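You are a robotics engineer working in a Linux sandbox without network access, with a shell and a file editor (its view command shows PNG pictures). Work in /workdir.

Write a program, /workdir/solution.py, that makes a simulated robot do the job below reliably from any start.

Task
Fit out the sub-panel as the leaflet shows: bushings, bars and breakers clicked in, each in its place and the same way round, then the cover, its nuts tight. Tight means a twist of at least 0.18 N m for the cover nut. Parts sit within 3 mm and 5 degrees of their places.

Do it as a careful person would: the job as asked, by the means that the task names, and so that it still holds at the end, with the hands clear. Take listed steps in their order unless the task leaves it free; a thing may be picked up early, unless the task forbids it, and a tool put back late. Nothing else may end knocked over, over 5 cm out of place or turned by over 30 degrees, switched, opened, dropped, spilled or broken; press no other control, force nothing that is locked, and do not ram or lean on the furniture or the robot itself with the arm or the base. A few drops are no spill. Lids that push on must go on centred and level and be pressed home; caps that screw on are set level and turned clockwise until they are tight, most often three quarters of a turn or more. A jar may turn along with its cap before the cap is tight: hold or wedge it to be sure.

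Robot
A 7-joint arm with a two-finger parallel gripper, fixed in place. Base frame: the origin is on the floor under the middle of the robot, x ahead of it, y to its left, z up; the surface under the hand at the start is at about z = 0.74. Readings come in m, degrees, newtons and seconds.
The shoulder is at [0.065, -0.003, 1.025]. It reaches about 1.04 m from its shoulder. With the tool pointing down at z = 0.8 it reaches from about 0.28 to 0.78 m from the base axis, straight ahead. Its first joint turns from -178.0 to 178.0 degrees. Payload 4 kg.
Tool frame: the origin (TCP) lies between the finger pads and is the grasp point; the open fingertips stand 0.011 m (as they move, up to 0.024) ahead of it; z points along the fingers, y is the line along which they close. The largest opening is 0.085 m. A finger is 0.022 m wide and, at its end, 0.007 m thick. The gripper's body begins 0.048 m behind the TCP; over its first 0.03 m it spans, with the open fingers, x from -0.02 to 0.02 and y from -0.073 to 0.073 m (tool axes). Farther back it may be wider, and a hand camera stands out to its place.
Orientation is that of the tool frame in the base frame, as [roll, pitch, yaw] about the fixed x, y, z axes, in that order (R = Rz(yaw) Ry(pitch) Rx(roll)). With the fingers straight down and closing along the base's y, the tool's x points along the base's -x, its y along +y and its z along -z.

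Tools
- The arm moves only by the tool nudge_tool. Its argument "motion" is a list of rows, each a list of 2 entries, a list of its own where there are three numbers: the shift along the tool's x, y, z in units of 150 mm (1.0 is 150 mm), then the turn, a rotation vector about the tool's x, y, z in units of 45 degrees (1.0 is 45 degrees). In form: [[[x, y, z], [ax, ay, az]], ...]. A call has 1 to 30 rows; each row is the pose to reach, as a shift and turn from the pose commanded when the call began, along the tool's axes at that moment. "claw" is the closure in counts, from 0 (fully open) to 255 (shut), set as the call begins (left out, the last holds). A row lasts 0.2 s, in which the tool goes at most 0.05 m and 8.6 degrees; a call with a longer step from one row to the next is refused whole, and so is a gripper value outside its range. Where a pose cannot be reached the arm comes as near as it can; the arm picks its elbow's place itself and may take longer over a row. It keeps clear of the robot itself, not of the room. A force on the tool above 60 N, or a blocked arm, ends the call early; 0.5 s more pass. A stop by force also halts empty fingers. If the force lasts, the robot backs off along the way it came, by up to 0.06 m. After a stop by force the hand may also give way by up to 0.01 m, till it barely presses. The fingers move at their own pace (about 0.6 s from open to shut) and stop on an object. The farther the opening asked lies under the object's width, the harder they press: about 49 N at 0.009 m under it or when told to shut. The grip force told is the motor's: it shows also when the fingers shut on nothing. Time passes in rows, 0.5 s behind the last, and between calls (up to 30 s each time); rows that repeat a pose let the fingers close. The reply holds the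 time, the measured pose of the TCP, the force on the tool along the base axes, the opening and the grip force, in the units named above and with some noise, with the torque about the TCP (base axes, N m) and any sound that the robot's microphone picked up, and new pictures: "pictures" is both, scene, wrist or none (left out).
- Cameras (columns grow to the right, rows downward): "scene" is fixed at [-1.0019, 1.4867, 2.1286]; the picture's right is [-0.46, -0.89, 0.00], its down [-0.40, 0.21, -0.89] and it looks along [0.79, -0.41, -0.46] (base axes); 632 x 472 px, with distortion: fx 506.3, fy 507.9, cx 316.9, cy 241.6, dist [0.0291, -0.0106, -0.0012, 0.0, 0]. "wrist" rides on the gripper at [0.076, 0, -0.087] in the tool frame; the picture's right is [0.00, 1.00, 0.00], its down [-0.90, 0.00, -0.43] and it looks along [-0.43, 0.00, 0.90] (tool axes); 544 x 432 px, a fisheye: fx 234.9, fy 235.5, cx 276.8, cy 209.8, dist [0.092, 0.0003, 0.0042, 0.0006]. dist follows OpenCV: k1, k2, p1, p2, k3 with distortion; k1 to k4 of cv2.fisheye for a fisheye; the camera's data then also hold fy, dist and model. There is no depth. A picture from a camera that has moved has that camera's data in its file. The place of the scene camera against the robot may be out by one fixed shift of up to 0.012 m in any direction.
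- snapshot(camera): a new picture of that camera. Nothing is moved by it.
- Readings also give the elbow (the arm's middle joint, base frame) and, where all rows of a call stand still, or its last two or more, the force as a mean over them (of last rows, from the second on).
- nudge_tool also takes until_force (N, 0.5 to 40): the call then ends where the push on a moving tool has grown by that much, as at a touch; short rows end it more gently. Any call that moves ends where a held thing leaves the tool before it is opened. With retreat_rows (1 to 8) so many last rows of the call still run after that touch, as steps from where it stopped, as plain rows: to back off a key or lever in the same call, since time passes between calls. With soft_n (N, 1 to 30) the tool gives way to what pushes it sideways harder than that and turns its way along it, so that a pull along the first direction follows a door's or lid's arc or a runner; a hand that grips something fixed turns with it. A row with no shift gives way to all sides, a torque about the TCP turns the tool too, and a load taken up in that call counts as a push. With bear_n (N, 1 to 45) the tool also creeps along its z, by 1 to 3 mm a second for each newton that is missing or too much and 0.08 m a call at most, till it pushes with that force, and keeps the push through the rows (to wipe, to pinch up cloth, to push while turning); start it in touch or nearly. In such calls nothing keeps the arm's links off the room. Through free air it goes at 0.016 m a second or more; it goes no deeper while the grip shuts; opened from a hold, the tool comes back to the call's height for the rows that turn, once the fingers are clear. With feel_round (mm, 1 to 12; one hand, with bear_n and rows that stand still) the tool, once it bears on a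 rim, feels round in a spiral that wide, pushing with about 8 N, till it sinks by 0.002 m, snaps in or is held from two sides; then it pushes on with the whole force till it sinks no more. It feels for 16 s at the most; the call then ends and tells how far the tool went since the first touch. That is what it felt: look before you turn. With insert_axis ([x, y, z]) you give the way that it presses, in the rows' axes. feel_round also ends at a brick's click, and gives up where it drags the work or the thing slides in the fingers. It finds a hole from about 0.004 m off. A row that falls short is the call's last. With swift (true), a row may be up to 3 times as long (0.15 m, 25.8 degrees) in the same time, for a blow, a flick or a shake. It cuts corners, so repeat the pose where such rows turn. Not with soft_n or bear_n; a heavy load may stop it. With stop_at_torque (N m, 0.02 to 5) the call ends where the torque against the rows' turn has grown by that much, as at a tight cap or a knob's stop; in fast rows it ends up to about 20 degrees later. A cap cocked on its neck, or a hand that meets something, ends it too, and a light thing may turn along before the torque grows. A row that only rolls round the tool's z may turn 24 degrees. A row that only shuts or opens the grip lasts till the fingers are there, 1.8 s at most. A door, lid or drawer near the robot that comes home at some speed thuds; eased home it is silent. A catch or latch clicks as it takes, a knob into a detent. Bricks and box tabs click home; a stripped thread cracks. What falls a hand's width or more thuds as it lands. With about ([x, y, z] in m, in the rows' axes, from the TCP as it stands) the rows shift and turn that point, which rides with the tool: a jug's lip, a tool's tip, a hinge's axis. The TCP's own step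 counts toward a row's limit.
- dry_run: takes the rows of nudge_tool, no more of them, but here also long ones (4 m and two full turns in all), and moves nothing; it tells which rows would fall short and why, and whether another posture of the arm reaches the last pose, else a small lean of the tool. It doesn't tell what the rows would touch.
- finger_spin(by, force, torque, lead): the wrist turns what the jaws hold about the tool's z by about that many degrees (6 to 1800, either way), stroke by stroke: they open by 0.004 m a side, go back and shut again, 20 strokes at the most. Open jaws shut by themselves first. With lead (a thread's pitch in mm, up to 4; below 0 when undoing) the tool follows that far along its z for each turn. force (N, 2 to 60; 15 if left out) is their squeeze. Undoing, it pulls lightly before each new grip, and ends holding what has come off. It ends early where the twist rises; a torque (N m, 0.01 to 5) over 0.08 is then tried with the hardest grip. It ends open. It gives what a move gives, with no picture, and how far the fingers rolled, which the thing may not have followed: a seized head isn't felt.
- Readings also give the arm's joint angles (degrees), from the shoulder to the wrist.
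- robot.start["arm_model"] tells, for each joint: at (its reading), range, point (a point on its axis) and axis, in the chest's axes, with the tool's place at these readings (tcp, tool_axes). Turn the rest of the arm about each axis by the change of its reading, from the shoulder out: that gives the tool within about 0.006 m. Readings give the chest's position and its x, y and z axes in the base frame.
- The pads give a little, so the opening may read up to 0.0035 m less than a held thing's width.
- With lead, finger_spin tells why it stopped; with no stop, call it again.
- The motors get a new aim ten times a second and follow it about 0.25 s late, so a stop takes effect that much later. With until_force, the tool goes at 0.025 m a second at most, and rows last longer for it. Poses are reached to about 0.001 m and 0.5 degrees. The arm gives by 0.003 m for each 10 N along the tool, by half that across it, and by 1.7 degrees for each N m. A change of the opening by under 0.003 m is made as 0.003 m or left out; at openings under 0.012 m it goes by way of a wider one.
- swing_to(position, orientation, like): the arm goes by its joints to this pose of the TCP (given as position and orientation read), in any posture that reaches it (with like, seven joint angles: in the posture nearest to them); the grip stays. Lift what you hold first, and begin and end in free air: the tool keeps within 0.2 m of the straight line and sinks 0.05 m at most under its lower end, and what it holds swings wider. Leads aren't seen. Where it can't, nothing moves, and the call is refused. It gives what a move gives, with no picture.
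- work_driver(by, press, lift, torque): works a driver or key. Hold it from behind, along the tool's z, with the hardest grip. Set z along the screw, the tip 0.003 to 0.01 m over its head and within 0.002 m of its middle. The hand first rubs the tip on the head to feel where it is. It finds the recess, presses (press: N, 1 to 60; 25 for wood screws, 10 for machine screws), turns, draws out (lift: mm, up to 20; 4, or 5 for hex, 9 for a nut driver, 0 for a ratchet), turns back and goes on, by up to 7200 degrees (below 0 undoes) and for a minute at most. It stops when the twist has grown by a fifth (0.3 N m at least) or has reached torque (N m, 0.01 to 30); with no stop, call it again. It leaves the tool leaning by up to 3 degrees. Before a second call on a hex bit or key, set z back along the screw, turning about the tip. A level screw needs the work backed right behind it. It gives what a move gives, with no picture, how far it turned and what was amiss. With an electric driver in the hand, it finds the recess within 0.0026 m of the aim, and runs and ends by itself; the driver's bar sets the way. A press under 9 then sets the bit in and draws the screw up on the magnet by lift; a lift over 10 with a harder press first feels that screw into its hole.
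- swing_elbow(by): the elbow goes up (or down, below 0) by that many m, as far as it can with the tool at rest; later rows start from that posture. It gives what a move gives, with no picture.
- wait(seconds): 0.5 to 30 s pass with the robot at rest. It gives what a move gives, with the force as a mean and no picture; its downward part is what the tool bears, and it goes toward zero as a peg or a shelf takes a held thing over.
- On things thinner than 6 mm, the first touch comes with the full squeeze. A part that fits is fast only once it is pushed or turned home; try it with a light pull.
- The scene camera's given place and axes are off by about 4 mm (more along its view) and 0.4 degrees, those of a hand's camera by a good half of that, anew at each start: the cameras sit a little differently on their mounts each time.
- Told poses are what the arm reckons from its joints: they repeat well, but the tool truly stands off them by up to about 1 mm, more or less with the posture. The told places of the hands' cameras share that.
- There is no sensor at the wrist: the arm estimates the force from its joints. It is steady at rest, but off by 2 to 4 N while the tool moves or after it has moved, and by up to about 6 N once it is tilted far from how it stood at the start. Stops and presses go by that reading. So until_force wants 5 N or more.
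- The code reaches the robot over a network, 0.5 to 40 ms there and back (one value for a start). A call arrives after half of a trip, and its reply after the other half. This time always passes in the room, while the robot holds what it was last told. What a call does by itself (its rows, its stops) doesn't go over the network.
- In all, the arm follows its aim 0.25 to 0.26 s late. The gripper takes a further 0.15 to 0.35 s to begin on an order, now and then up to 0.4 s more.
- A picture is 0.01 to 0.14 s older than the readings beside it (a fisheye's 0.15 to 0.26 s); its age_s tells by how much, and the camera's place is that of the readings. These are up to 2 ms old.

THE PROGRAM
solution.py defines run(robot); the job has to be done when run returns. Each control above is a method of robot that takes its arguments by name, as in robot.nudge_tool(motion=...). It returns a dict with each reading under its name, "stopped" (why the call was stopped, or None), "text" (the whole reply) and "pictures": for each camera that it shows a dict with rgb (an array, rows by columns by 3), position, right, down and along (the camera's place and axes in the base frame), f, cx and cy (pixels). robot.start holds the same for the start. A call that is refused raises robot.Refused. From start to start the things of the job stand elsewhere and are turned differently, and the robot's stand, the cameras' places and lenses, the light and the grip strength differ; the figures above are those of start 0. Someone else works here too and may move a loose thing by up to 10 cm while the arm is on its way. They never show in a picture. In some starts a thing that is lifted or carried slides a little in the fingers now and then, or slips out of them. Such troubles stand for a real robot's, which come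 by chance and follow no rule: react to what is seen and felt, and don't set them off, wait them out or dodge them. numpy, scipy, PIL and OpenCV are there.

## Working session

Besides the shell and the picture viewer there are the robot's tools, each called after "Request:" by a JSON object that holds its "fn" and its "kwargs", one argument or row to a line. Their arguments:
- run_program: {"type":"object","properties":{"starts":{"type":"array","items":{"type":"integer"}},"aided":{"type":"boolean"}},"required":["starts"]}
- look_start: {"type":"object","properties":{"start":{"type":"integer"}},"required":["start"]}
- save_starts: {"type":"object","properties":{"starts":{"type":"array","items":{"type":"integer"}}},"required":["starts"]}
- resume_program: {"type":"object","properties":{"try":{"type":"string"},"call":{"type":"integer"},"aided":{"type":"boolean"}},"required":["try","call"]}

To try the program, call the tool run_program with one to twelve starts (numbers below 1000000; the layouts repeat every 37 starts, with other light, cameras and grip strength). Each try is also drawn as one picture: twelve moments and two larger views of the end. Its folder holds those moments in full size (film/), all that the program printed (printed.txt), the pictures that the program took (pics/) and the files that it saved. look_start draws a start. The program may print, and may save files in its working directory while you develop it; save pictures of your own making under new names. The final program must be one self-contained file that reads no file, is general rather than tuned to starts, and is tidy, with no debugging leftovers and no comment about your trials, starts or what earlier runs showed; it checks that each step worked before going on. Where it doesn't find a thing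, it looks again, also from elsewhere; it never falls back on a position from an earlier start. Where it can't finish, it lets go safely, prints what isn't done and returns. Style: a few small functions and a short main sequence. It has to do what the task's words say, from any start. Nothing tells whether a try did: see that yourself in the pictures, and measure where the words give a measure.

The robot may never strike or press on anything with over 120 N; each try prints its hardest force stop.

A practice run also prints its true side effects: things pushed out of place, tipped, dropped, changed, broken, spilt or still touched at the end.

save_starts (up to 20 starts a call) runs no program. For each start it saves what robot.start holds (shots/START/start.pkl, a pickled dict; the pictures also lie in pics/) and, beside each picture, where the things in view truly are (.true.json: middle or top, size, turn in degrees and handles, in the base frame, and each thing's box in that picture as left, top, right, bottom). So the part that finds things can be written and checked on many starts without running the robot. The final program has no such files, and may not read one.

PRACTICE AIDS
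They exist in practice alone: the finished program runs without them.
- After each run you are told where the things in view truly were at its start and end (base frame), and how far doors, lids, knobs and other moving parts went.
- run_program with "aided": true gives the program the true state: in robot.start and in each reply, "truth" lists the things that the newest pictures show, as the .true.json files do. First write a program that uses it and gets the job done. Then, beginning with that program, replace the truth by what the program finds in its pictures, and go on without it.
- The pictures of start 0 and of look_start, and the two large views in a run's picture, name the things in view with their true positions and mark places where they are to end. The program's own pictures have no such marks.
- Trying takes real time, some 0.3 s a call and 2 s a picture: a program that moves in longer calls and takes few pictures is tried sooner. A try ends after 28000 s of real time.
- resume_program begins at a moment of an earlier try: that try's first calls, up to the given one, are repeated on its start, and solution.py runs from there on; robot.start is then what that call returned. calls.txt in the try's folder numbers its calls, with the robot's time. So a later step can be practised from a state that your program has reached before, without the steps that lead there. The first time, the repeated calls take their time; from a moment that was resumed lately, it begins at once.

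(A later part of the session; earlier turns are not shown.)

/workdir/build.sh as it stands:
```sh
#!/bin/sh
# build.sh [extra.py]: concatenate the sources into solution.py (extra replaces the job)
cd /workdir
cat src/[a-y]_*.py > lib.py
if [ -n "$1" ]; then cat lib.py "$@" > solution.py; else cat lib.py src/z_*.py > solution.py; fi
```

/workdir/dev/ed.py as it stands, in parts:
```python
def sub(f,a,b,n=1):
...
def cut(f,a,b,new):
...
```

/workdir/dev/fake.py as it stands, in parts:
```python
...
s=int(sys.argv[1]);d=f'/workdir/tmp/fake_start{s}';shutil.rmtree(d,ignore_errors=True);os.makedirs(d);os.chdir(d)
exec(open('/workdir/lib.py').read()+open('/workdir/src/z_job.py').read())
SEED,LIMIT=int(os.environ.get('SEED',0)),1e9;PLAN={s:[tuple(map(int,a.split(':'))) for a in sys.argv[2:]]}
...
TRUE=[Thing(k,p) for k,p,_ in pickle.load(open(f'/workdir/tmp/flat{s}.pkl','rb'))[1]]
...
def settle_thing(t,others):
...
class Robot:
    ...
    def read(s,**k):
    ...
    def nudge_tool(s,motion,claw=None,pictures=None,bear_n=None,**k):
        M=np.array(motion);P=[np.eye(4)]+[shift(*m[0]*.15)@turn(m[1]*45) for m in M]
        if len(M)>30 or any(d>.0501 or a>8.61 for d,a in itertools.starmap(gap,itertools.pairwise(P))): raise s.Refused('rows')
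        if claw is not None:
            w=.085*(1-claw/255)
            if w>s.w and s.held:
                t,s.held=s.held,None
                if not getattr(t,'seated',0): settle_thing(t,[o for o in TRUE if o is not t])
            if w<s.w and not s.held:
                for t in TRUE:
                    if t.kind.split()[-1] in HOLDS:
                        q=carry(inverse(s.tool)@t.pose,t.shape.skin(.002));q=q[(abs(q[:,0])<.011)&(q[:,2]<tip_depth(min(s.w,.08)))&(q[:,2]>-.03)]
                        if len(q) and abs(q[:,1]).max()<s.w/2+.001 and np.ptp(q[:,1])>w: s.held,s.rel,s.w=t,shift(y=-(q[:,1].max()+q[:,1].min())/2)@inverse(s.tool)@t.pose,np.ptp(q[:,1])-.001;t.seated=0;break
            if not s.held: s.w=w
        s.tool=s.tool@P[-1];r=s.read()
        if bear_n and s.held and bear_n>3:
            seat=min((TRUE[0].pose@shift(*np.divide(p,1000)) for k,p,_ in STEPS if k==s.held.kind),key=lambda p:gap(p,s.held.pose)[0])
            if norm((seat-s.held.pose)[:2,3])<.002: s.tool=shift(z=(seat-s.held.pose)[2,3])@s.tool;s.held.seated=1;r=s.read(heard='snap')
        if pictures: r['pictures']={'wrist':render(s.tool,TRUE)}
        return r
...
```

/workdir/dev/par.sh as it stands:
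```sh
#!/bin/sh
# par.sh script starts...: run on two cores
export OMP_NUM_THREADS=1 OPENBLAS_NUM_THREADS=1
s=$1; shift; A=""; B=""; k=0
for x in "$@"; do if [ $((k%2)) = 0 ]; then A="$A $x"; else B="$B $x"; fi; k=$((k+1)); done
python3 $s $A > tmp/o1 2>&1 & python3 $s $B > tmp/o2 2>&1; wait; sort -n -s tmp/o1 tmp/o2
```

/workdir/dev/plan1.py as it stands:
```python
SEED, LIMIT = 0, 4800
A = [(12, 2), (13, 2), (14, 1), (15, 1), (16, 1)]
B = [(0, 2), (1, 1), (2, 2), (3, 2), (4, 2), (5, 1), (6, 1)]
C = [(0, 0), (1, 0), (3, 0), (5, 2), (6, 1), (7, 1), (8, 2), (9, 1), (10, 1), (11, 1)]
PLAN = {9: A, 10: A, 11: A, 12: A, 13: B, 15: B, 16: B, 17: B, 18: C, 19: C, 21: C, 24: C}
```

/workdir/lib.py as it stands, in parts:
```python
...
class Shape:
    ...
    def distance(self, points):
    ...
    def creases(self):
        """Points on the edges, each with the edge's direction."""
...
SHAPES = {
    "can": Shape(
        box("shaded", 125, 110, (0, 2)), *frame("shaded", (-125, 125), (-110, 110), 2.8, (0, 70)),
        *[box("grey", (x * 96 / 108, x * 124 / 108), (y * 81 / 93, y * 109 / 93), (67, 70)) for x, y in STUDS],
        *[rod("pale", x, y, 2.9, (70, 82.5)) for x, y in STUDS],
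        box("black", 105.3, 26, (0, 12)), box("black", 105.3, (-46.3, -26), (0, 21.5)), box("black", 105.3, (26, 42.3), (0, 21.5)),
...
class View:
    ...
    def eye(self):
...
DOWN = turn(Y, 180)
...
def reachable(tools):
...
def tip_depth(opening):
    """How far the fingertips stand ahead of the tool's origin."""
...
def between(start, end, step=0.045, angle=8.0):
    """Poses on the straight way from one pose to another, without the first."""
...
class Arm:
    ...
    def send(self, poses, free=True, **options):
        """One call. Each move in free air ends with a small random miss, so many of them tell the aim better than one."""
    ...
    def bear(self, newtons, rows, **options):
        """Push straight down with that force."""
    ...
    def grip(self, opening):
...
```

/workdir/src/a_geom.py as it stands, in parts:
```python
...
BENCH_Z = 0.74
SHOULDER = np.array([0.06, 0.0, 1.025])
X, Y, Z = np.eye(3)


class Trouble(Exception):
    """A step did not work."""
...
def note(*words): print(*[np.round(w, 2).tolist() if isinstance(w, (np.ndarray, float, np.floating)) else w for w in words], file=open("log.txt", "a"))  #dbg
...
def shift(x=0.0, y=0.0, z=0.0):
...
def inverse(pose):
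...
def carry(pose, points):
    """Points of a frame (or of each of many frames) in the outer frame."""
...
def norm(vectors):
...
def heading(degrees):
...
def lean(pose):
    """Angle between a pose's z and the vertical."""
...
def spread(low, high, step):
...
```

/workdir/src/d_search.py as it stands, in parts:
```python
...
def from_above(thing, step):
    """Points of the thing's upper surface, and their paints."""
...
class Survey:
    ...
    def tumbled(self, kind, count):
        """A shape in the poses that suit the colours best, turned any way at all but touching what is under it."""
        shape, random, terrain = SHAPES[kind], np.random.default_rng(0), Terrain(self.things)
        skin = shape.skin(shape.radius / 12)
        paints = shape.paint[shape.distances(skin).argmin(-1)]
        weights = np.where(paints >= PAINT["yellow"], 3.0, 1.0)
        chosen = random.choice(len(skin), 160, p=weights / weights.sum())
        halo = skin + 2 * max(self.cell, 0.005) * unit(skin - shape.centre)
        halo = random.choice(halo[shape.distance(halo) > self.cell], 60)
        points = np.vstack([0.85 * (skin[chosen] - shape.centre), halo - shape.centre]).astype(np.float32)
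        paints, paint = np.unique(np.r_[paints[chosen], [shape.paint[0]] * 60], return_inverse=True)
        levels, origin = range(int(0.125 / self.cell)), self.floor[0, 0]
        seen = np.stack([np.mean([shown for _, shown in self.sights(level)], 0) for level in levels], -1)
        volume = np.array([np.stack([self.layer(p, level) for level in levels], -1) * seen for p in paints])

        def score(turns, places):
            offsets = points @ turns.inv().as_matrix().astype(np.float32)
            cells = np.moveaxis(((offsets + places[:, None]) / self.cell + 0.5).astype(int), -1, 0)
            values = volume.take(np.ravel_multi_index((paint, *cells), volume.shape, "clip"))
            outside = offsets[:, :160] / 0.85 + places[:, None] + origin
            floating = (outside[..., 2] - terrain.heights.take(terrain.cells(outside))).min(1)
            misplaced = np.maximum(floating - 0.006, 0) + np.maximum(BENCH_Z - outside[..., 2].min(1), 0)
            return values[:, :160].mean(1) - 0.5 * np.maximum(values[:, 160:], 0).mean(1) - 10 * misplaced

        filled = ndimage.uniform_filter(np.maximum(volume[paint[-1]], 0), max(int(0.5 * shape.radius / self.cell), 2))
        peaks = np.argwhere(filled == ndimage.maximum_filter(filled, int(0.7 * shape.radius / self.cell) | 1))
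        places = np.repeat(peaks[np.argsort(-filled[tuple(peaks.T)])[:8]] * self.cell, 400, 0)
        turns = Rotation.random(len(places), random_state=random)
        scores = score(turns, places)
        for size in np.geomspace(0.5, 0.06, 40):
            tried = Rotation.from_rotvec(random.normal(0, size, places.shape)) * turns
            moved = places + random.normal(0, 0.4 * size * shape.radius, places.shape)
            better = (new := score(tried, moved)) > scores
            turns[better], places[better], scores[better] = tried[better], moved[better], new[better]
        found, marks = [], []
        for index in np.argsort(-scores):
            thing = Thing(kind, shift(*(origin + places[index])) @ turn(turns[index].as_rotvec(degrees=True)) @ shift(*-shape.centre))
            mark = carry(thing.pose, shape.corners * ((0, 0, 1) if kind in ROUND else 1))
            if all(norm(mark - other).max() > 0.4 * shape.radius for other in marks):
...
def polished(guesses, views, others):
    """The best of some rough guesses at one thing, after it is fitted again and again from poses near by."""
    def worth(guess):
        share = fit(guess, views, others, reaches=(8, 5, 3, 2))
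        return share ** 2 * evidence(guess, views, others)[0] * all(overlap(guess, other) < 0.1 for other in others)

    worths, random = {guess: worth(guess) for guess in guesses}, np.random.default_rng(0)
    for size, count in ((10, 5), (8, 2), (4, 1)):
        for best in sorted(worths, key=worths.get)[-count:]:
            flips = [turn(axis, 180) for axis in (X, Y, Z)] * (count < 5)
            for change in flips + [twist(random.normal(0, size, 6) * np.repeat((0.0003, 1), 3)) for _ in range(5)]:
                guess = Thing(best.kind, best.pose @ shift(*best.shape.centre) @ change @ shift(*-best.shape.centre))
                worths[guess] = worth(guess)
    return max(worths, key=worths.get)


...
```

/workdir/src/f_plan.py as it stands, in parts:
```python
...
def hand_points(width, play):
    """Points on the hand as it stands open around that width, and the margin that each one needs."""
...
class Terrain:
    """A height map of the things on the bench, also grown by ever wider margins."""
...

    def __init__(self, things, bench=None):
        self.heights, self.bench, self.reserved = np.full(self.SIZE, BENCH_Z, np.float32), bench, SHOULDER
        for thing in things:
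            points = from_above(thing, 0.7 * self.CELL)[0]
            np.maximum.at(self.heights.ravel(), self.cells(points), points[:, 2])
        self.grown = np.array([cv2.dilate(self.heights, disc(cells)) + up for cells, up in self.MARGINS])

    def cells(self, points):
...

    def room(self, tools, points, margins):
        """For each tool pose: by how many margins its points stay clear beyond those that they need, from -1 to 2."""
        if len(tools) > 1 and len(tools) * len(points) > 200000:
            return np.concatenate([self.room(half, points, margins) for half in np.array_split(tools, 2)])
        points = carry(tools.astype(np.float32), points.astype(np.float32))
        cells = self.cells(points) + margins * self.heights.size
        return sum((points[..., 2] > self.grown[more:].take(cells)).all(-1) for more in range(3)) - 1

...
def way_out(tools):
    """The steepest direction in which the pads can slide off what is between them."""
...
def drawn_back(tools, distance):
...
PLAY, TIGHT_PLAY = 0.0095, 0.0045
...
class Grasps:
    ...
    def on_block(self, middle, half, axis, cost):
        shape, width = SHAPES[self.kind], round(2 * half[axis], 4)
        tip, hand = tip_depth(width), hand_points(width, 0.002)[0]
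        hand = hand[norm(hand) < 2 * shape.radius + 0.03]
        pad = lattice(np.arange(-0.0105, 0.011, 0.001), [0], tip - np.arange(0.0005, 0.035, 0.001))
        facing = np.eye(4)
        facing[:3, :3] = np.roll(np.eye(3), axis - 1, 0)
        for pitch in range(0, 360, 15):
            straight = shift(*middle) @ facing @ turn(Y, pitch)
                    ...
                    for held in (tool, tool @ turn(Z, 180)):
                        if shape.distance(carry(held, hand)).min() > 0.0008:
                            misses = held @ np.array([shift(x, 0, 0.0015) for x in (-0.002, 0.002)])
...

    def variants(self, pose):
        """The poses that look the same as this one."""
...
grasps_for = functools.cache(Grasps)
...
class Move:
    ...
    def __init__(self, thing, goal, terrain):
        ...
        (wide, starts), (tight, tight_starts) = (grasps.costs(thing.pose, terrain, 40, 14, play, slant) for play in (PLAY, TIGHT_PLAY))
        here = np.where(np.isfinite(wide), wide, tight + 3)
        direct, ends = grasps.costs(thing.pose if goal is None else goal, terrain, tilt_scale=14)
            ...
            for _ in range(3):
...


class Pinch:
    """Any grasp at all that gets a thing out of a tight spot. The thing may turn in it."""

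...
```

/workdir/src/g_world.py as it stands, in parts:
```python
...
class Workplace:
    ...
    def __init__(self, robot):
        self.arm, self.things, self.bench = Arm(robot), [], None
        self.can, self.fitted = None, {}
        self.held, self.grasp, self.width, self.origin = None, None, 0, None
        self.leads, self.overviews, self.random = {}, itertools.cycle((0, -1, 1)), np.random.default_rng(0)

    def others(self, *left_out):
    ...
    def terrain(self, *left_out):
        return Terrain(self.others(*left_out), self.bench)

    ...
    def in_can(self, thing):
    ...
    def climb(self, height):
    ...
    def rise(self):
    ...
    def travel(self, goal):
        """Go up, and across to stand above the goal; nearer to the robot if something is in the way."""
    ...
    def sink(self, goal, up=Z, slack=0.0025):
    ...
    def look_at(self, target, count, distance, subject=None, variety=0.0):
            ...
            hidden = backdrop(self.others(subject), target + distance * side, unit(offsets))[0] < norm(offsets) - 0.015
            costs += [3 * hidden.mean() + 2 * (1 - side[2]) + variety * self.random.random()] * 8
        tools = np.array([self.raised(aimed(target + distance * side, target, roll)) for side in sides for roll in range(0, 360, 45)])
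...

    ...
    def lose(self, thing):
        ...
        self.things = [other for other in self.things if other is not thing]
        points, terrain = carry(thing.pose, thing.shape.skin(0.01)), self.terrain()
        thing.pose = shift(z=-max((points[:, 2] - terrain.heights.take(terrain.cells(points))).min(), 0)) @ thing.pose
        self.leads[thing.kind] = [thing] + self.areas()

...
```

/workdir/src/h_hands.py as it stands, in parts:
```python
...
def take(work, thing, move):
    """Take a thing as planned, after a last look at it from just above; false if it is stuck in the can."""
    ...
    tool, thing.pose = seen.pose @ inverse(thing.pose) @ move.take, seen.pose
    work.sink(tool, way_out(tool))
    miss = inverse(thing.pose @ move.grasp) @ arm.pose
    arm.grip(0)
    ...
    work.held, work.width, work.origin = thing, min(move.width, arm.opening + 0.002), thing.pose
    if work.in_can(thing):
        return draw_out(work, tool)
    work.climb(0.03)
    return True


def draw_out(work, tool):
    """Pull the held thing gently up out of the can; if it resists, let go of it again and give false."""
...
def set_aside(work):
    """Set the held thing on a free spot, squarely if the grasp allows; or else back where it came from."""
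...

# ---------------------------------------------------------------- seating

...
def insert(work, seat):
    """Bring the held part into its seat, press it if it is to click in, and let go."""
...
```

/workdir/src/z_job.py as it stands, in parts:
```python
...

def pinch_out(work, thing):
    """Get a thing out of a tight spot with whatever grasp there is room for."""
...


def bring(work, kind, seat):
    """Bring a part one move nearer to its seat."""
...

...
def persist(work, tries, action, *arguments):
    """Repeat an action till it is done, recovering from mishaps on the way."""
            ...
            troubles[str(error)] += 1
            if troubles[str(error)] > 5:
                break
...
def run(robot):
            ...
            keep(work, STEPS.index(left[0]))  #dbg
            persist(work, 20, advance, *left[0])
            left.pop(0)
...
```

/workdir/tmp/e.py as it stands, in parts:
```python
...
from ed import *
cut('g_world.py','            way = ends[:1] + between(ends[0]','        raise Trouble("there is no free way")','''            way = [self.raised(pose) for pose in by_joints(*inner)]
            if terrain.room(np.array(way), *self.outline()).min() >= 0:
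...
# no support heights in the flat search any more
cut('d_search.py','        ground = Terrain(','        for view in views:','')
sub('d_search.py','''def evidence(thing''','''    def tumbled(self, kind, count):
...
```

```bash
cd /workdir && python3 - <<'E'
import sys;sys.path.insert(0,'dev')
from ed import *
sub('f_plan.py','''    def __init__(self, things, bench=None):
        self.heights, self.bench, self.reserved = np.full(self.SIZE, BENCH_Z, np.float32), bench, SHOULDER
''','''    def __init__(self, things, bench=None, misses=()):
        self.heights, self.bench, self.misses = np.full(self.SIZE, BENCH_Z, np.float32), bench, misses
        self.reserved = SHOULDER
''')
sub('f_plan.py','''    def room(self, tools''','''    def above(self, points):
        """How far points are above the map."""
        return points[..., 2] - self.heights.take(self.cells(points))

    def distrust(self, tools):
        """A cost for grasps like one that has just failed, and inf for those like two."""
        alike = [(norm((tools - miss)[:, :3, 3]) < 0.03) & (abs(tools[:, :3, 1] @ miss[:3, 1]) > 0.9) for miss in self.misses]
        return np.take([0, 4, np.inf], sum(alike), mode="clip")

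    def room(self, tools''')
sub('d_search.py','''            floating = (outside[..., 2] - terrain.heights.take(terrain.cells(outside))).min(1)
            misplaced = np.maximum(floating - 0.006, 0) +''','''            misplaced = np.maximum(terrain.above(outside).min(1) - 0.006, 0) +''')
sub('g_world.py','''        points, terrain = carry(thing.pose, thing.shape.skin(0.01)), self.terrain()
        thing.pose = shift(z=-max((points[:, 2] - terrain.heights.take(terrain.cells(points))).min(), 0)) @ thing.pose
''','''        thing.pose = shift(z=-max(self.terrain().above(carry(thing.pose, thing.shape.skin(0.01))).min(), 0)) @ thing.pose
''')
sub('g_world.py',"return Terrain(self.others(*left_out), self.bench)","return Terrain(self.others(*left_out), self.bench, self.misses)")
sub('g_world.py',"self.can, self.fitted = None, {}","self.can, self.fitted, self.misses = None, {}, []")
sub('f_plan.py',"here = np.where(np.isfinite(wide), wide, tight + 3)","here = np.where(np.isfinite(wide), wide + terrain.distrust(starts), tight + terrain.distrust(tight_starts) + 3)")
sub('f_plan.py',"""                        if shape.distance(carry(held, hand)).min() > 0.0008:""","""                        x, y, z = carry(inverse(held), skin).T
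                        in_the_way = (abs(x) < 0.0115) & (abs(y) > width / 2 + 0.0008) & (abs(y) < width / 2 + 0.012) & (z < tip + 0.0005)
                        if not in_the_way.any() and shape.distance(carry(held, hand)).min() > 0.0008:""")
sub('f_plan.py',"tip, hand = tip_depth(width), hand_points(width, 0.002)[0]","tip, hand, skin = tip_depth(width), hand_points(width, 0.002)[0], shape.creases()[:, 0]")
cut('f_plan.py','class Pinch',None,'''def random_tools(points, count):
    """Tool poses near some of these points, turned any way about the vertical and leaning more or less."""
    turns = Rotation.from_euler("zyx", np.c_[RANDOM.uniform(0, 7, count), RANDOM.normal(0, 0.45, (count, 2))])
    tools = np.tile(np.eye(4), (count, 1, 1))
    tools[:, :3, :3], tools[:, :3, 3] = turns.as_matrix() @ DOWN[:3, :3], RANDOM.normal(RANDOM.choice(points, count), 0.004)
    return tools


def random_pinches(skin):
    """Poses of the fingertips whose pads face each other across the skin, their widths, and how askew they are."""
    tools = random_tools(skin, 500)
    x, y, z = np.moveaxis(carry(inverse(tools).astype(np.float32), skin), -1, 0)
    inner, pad, outer = ((abs(x) < 0.011 + more) & (z < more) for more in (-0.0025, 0, 0.0015))
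    (low, high), (lowest, highest) = ((y.min(1, where=held, initial=1), y.max(1, where=held, initial=-1)) for held in (inner, outer))
    touches = [pad & (abs(y - side[:, None]) < 0.001) for side in (low, high)]
    skews = norm(np.subtract(*[np.c_[(x * touch).sum(1), (z * touch).sum(1)] / (touch.sum(1)[:, None] + 1e-9) for touch in touches]))
    widths = np.ceil((highest - lowest) / 0.002) * 0.002
    sound = (high - low > widths - 0.005) & (skews < 0.35 * (high - low)) & (widths < 0.078)
    sound &= z.min(1, where=abs(x) < 0.02, initial=0) > -0.04
    tools[:, :3, 3] += tools[:, :3, 1] * (highest + lowest)[:, None] / 2
    return tools[sound], widths[sound], skews[sound] / widths[sound]


class Pinch:
    """Any grasp at all that gets a thing out of a tight spot. The thing may turn in it."""

    def __init__(self, thing, terrain):
        self.cost, self.play = np.inf, TIGHT_PLAY
        skin = carry(thing.pose, thing.shape.skin(max(thing.shape.radius / 20, 0.002))).astype(np.float32)
        tips, widths, skews = map(np.concatenate, zip(*[random_pinches(skin) for _ in range(200)]))
        for width in set(widths):
            tools, (points, margins) = tips[widths == width] @ shift(z=-tip_depth(width)), hand_points(width, 0.002)
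            room = np.min([terrain.room(drawn_back(tools, back), points, margins // 2) for back in (0, 0.015, 0.04)], 0)
            costs = 3 * skews[widths == width] + (180 - lean(tools)) / 60 - 0.3 * room + terrain.distrust(tools)
            costs[~reachable(tools) | (room < 0)] = np.inf
            if costs.min() < self.cost:
                self.cost, self.take, self.width, self.doubt = costs.min(), tools[costs.argmin()], width, 0.6 * width
                self.grasp = inverse(grasps_for(thing.kind).variants(thing.pose)[0]) @ self.take


def way_to_drag(thing, terrain):
    """A tool pose with the shut fingertips on top of a thing, and the step by which they pull it toward open space."""
    skin, (points, margins) = carry(thing.pose, thing.shape.skin(0.004)), hand_points(0, 0)
    tools = random_tools(from_above(thing, 0.002)[0], 4000)
    tools[:, 2, 3] -= Terrain([thing]).above(carry(tools, points[margins == 0])).min(1)
    tips = tools[:, :3, 3] + tip_depth(0) * tools[:, :3, 2]
    tools = tools[np.argsort(norm(tips - thing.centre) / thing.shape.radius + (180 - lean(tools)) / 60)[:2000]]
    tools = tools[reachable(tools) & (terrain.room(tools, points, margins // 2) >= 0)][:300]

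    def cost(step):
        blocked = np.mean([terrain.above(skin + share * step) < -0.002 for share in spread(0, 1, 0.004 / norm(step))], 1).max()
        takes = blocked < 0.1 and grasps_for(thing.kind).costs(shift(*step) @ thing.pose, terrain, 40, 14, TIGHT_PLAY, 0.72)[0].min() < 9
        return 10 * blocked + 3 * (not takes) + 10 * abs(norm(step) - 0.03) + RANDOM.random()

    for step in sorted((length * heading(side) for length in (0.015, 0.03, 0.06, 0.12) for side in range(0, 360, 15)), key=cost):
        ways = [shift(*share * step) @ tools for share in spread(0, 1, 0.005 / norm(step))]
        free = np.all([terrain.room(way, points, margins // 2) >= 0 for way in ways] + [reachable(ways[-1])], 0)
        if free.any():
            return tools[free.argmax()], step
    raise Trouble(f"the {thing.kind} cannot be reached")
''')
sub('a_geom.py',"X, Y, Z = np.eye(3)\n","X, Y, Z = np.eye(3)\nRANDOM = np.random.default_rng(0)\n")
s=open('src/d_search.py').read()
s=s.replace("shape, random, terrain = SHAPES[kind], np.random.default_rng(0), Terrain(self.things)","shape, terrain = SHAPES[kind], Terrain(self.things)")
s=s.replace("worths, random = {guess: worth(guess) for guess in guesses}, np.random.default_rng(0)","worths = {guess: worth(guess) for guess in guesses}")
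s=s.replace("random_state=random","random_state=RANDOM").replace("random.choice","RANDOM.choice").replace("random.normal","RANDOM.normal")
open('src/d_search.py','w').write(s)
sub('g_world.py',"self.leads, self.overviews, self.random = {}, itertools.cycle((0, -1, 1)), np.random.default_rng(0)","self.leads, self.overviews = {}, itertools.cycle((0, -1, 1))")
sub('g_world.py',"self.random.random()","RANDOM.random()")
sub('h_hands.py','''    work.sink(tool, way_out(tool))
''','''    work.misses.append(tool)
    work.sink(tool, way_out(tool))
''')
sub('h_hands.py','''    if work.in_can(thing):
        return draw_out(work, tool)
    work.climb(0.03)
    return True
''','''    if work.in_can(thing) and not draw_out(work, tool):
        return False
    work.misses.clear()
    work.climb(0.03 * (not work.in_can(thing)))
    return True
''')
sub('h_hands.py','''# ---------------------------------------------------------------- seating''','''def drag(work, thing):
    """Pull a thing that cannot be taken a little way, under the fingertips."""
    arm, (tool, step) = work.arm, way_to_drag(thing, work.terrain(thing))
    note(" drag", thing.kind, step * 1000, 180 - lean(tool))  #dbg
    work.travel(tool)
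    arm.grip(0)
    work.sink(tool, slack=0.005)
    arm.bear(6, 6)
    arm.send(between(arm.aim, shift(*step) @ arm.aim, 0.005), free=False, until_force=15)
    work.rise()
    thing.pose, thing.flat = shift(*(step / 2)) @ thing.pose, False
    work.misses.clear()


# ---------------------------------------------------------------- seating''')
cut('z_job.py','def pinch_out','def bring','''def rescue(work, thing):
    """Get a thing out of a tight spot: with whatever grasp there is room for, or else by dragging."""
    pinch = Pinch(thing, work.terrain(thing))
    note(" pinch", pinch.cost, getattr(pinch, "width", 0))  #dbg
    if not np.isfinite(pinch.cost):
        drag(work, thing)
    elif take(work, thing, pinch):
        set_aside(work)


''')
sub('z_job.py','pinch_out(work, thing)','rescue(work, thing)')
sub('z_job.py','persist(work, 20,','persist(work, 30,')
sub('z_job.py','troubles[str(error)] > 5','troubles[str(error)] > 6')
s=open('dev/fake.py').read()
s=s.replace("&(q[:,2]>-.03)]","&(q[:,2]>-.03)&(abs(q[:,1])<s.w/2+.007)]")
s=s.replace("        s.tool=s.tool@P[-1];r=s.read()","""        if k.get('until_force')==15:
            t=min(TRUE[1:],key=lambda t:norm(t.centre-s.tool[:3,3]-.024*s.tool[:3,2]));t.pose=shift(*(s.tool@P[-1]-s.tool)[:3,3],)@t.pose;settle_thing(t,[o for o in TRUE if o is not t])
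        s.tool=s.tool@P[-1];r=s.read()""")
open('dev/fake.py','w').write(s)
E
./build.sh; cat > dev/brief.sh <<'E'
#!/bin/sh
# brief.sh log: the gist of a log
grep -a "^OK\|^FAILED\|^DROP\|^TROUBLE\|^ pinch\|^ drag\|^ park\|Error\|^  File\|^DONE" "$@" | grep -av "forced drop" | cut -c1-${W:-130}
E
chmod +x dev/brief.sh; export OMP_NUM_THREADS=1 OPENBLAS_NUM_THREADS=1; (timeout 570 python3 dev/fake.py 3 0:2 3:2 5:1 6:1 7:1 & timeout 570 python3 dev/fake.py 4 12:2 13:2 14:2 15:2 16:2; wait); for s in 3 4; do dev/brief.sh tmp/fake_start$s/log.txt; done
```

```text
DROP can bushing call 16 [83.0, -111.0, 122.0] 
DROP any bushing call 44 [134.0, -168.0, 92.0] 
OK 0 real 36 cpu 36
DROP can ground bar call 92 [148.0, 21.0, 116.0] snap
DROP any ground bar call 123 [150.0, 5.0, 80.0] snap
 park arc fault breaker 0.37
 park outlet breaker 0.54
 pinch inf 0
 drag ground bar [21.21, 21.21, 0.0] 24.49
 pinch inf 0
 drag ground bar [15.0, 25.98, 0.0] 26.34
 pinch inf 0
 drag ground bar [60.0, 0.0, 0.0] 26.47
OK 3 real 186 cpu 185
DROP can double breaker call 291 [100.0, -40.0, 145.0] snap
OK 5 real 243 cpu 242
DROP can lighting breaker call 379 [98.0, -55.0, 145.0] snap
OK 6 real 290 cpu 289
DROP can arc fault breaker call 450 [20.0, -71.0, 151.0] snap
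OK 7 real 343 cpu 341
DROP any cover call 16 [-279.0, -9.0, 107.0] 
DROP any cover call 43 [-318.0, -23.0, 71.0] 
OK 12 real 47 cpu 47
DROP any nut call 96 [-345.0, -212.0, 47.0] snap
DROP any nut call 125 [-280.0, -164.0, 44.0] snap
OK 13 real 71 cpu 71
DROP can nut call 176 [-108.0, 93.0, 108.0] snap
DROP any nut call 204 [-240.0, -145.0, 49.0] snap
OK 14 real 99 cpu 99
DROP can nut call 276 [108.0, -93.0, 108.0] snap
DROP any nut call 342 [-212.0, -134.0, 99.0] snap
OK 15 real 155 cpu 154
 pinch inf 0
TROUBLE call 379: the nut cannot be reached
 pinch inf 0
TROUBLE call 385: the nut cannot be reached
 pinch inf 0
TROUBLE call 391: the nut cannot be reached
 pinch inf 0
TROUBLE call 397: the nut cannot be reached
 pinch inf 0
TROUBLE call 403: the nut cannot be reached
 pinch inf 0
TROUBLE call 409: the nut cannot be reached
 pinch inf 0
TROUBLE call 415: the nut cannot be reached
FAILED 16 Trouble('the nut cannot be reached') 
```

```bash
cd /workdir && grep -a "TRUE nut\|found nut" tmp/fake_start4/log.txt | tail -12 | cut -c1-100; timeout 560 dev/par.sh dev/p3.py $(seq 0 24) | grep -a "[A-Z][A-Z][A-Z]\|Error" | cut -c1-250
```

```text
   TRUE nut [205.56, 581.86, 753.53] 0.24
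  found nut [205.5, 581.84, 753.45] lean 0.0 True share 0.87 gain 0.76
   TRUE nut [253.57, 562.88, 753.53] 0.26
  found nut [253.58, 562.95, 753.5] lean 0.0 True share 0.86 gain 0.72
  found nut [253.56, 562.94, 753.52] lean 0.0 True share 0.82 gain 0.7
  found nut [544.88, 637.27, 747.5] lean 0.0 True share 0.84 gain 0.77
  found nut [544.86, 637.26, 747.51] lean 0.0 True share 0.85 gain 0.76
  found nut [544.88, 637.24, 747.5] lean 0.0 True share 0.88 gain 0.75
  found nut [544.9, 637.24, 747.5] lean 0.0 True share 0.88 gain 0.75
  found nut [544.9, 637.25, 747.5] lean 0.0 True share 0.88 gain 0.75
  found nut [544.9, 637.26, 747.5] lean 0.0 True share 0.88 gain 0.76
  found nut [544.9, 637.25, 747.51] lean 0.0 True share 0.88 gain 0.75
4 33s bus:17[w33 21>7][w23 52>45] bus:17[w33 7>7][w23 52>45] NEU:INF(R0.71 HERE0 GOAL16)PARK ARC(R0.71 HERE0 GOAL16)PARK OUT(r0.71 here0 goal16)PARK dou[w75 0>0 TIGHT][w75 45>45] out:20[w44 30>30][w75 45>45] cov:1
12 37s bus:16[w23 8>8][w23 52>45] bus:17[w33 7>7][w23 52>45] neu:18[w75 45>45 TIGHT] dou:15[w75 0>0][w75 45>45] out:16[w75 0>0][w75 45>45] cov:1
14 43s bus:17[w33 12>12][w23 52>45] BUS:INF(r0.66 here0 goal168)PARK out[w33 12>12][w23 52>45] gro:25[w75 15>15][w75 45>45] neu:23[w21 0>0][w75 45>45] lig:16[w75 15>15][w75 45>45] arc:20[w70 15>15][w75 45>45] cov:9[w10 32>30]
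20 50s bus:19[w33 31>12][w23 52>45] BUS:INF(R0.37 HERE0 GOAL430)PARK BUS(r0.37 here0 goal430)PARK dou[w23 23>23][w23 52>45] bus:15[w23 7>7][w23 52>45] neu:21[w75 15>15][w75 45>45] cov:1
21 36s bus:15[w23 7>7][w23 52>45] neu:26[w21 8>0 TIGHT][w75 45>45] arc:16[w75 0>0][w75 45>45] cov:1
```

```bash
cd /workdir && cat > dev/hbuild.sh <<'E'
#!/bin/sh
cd /workdir; ./build.sh; cat $1 dev/harness.py >> solution.py
sed -i 's/troubles\[str(error)\] > 6/troubles[str(error)] > (1 if "was found" in str(error) else 3)/' solution.py
E
chmod +x dev/hbuild.sh; dev/hbuild.sh dev/plan1.py; grep -n "was found\" in" solution.py; cp -r src tmp/src_021
```

```text
1933:            if troubles[str(error)] > (1 if "was found" in str(error) else 3):
```

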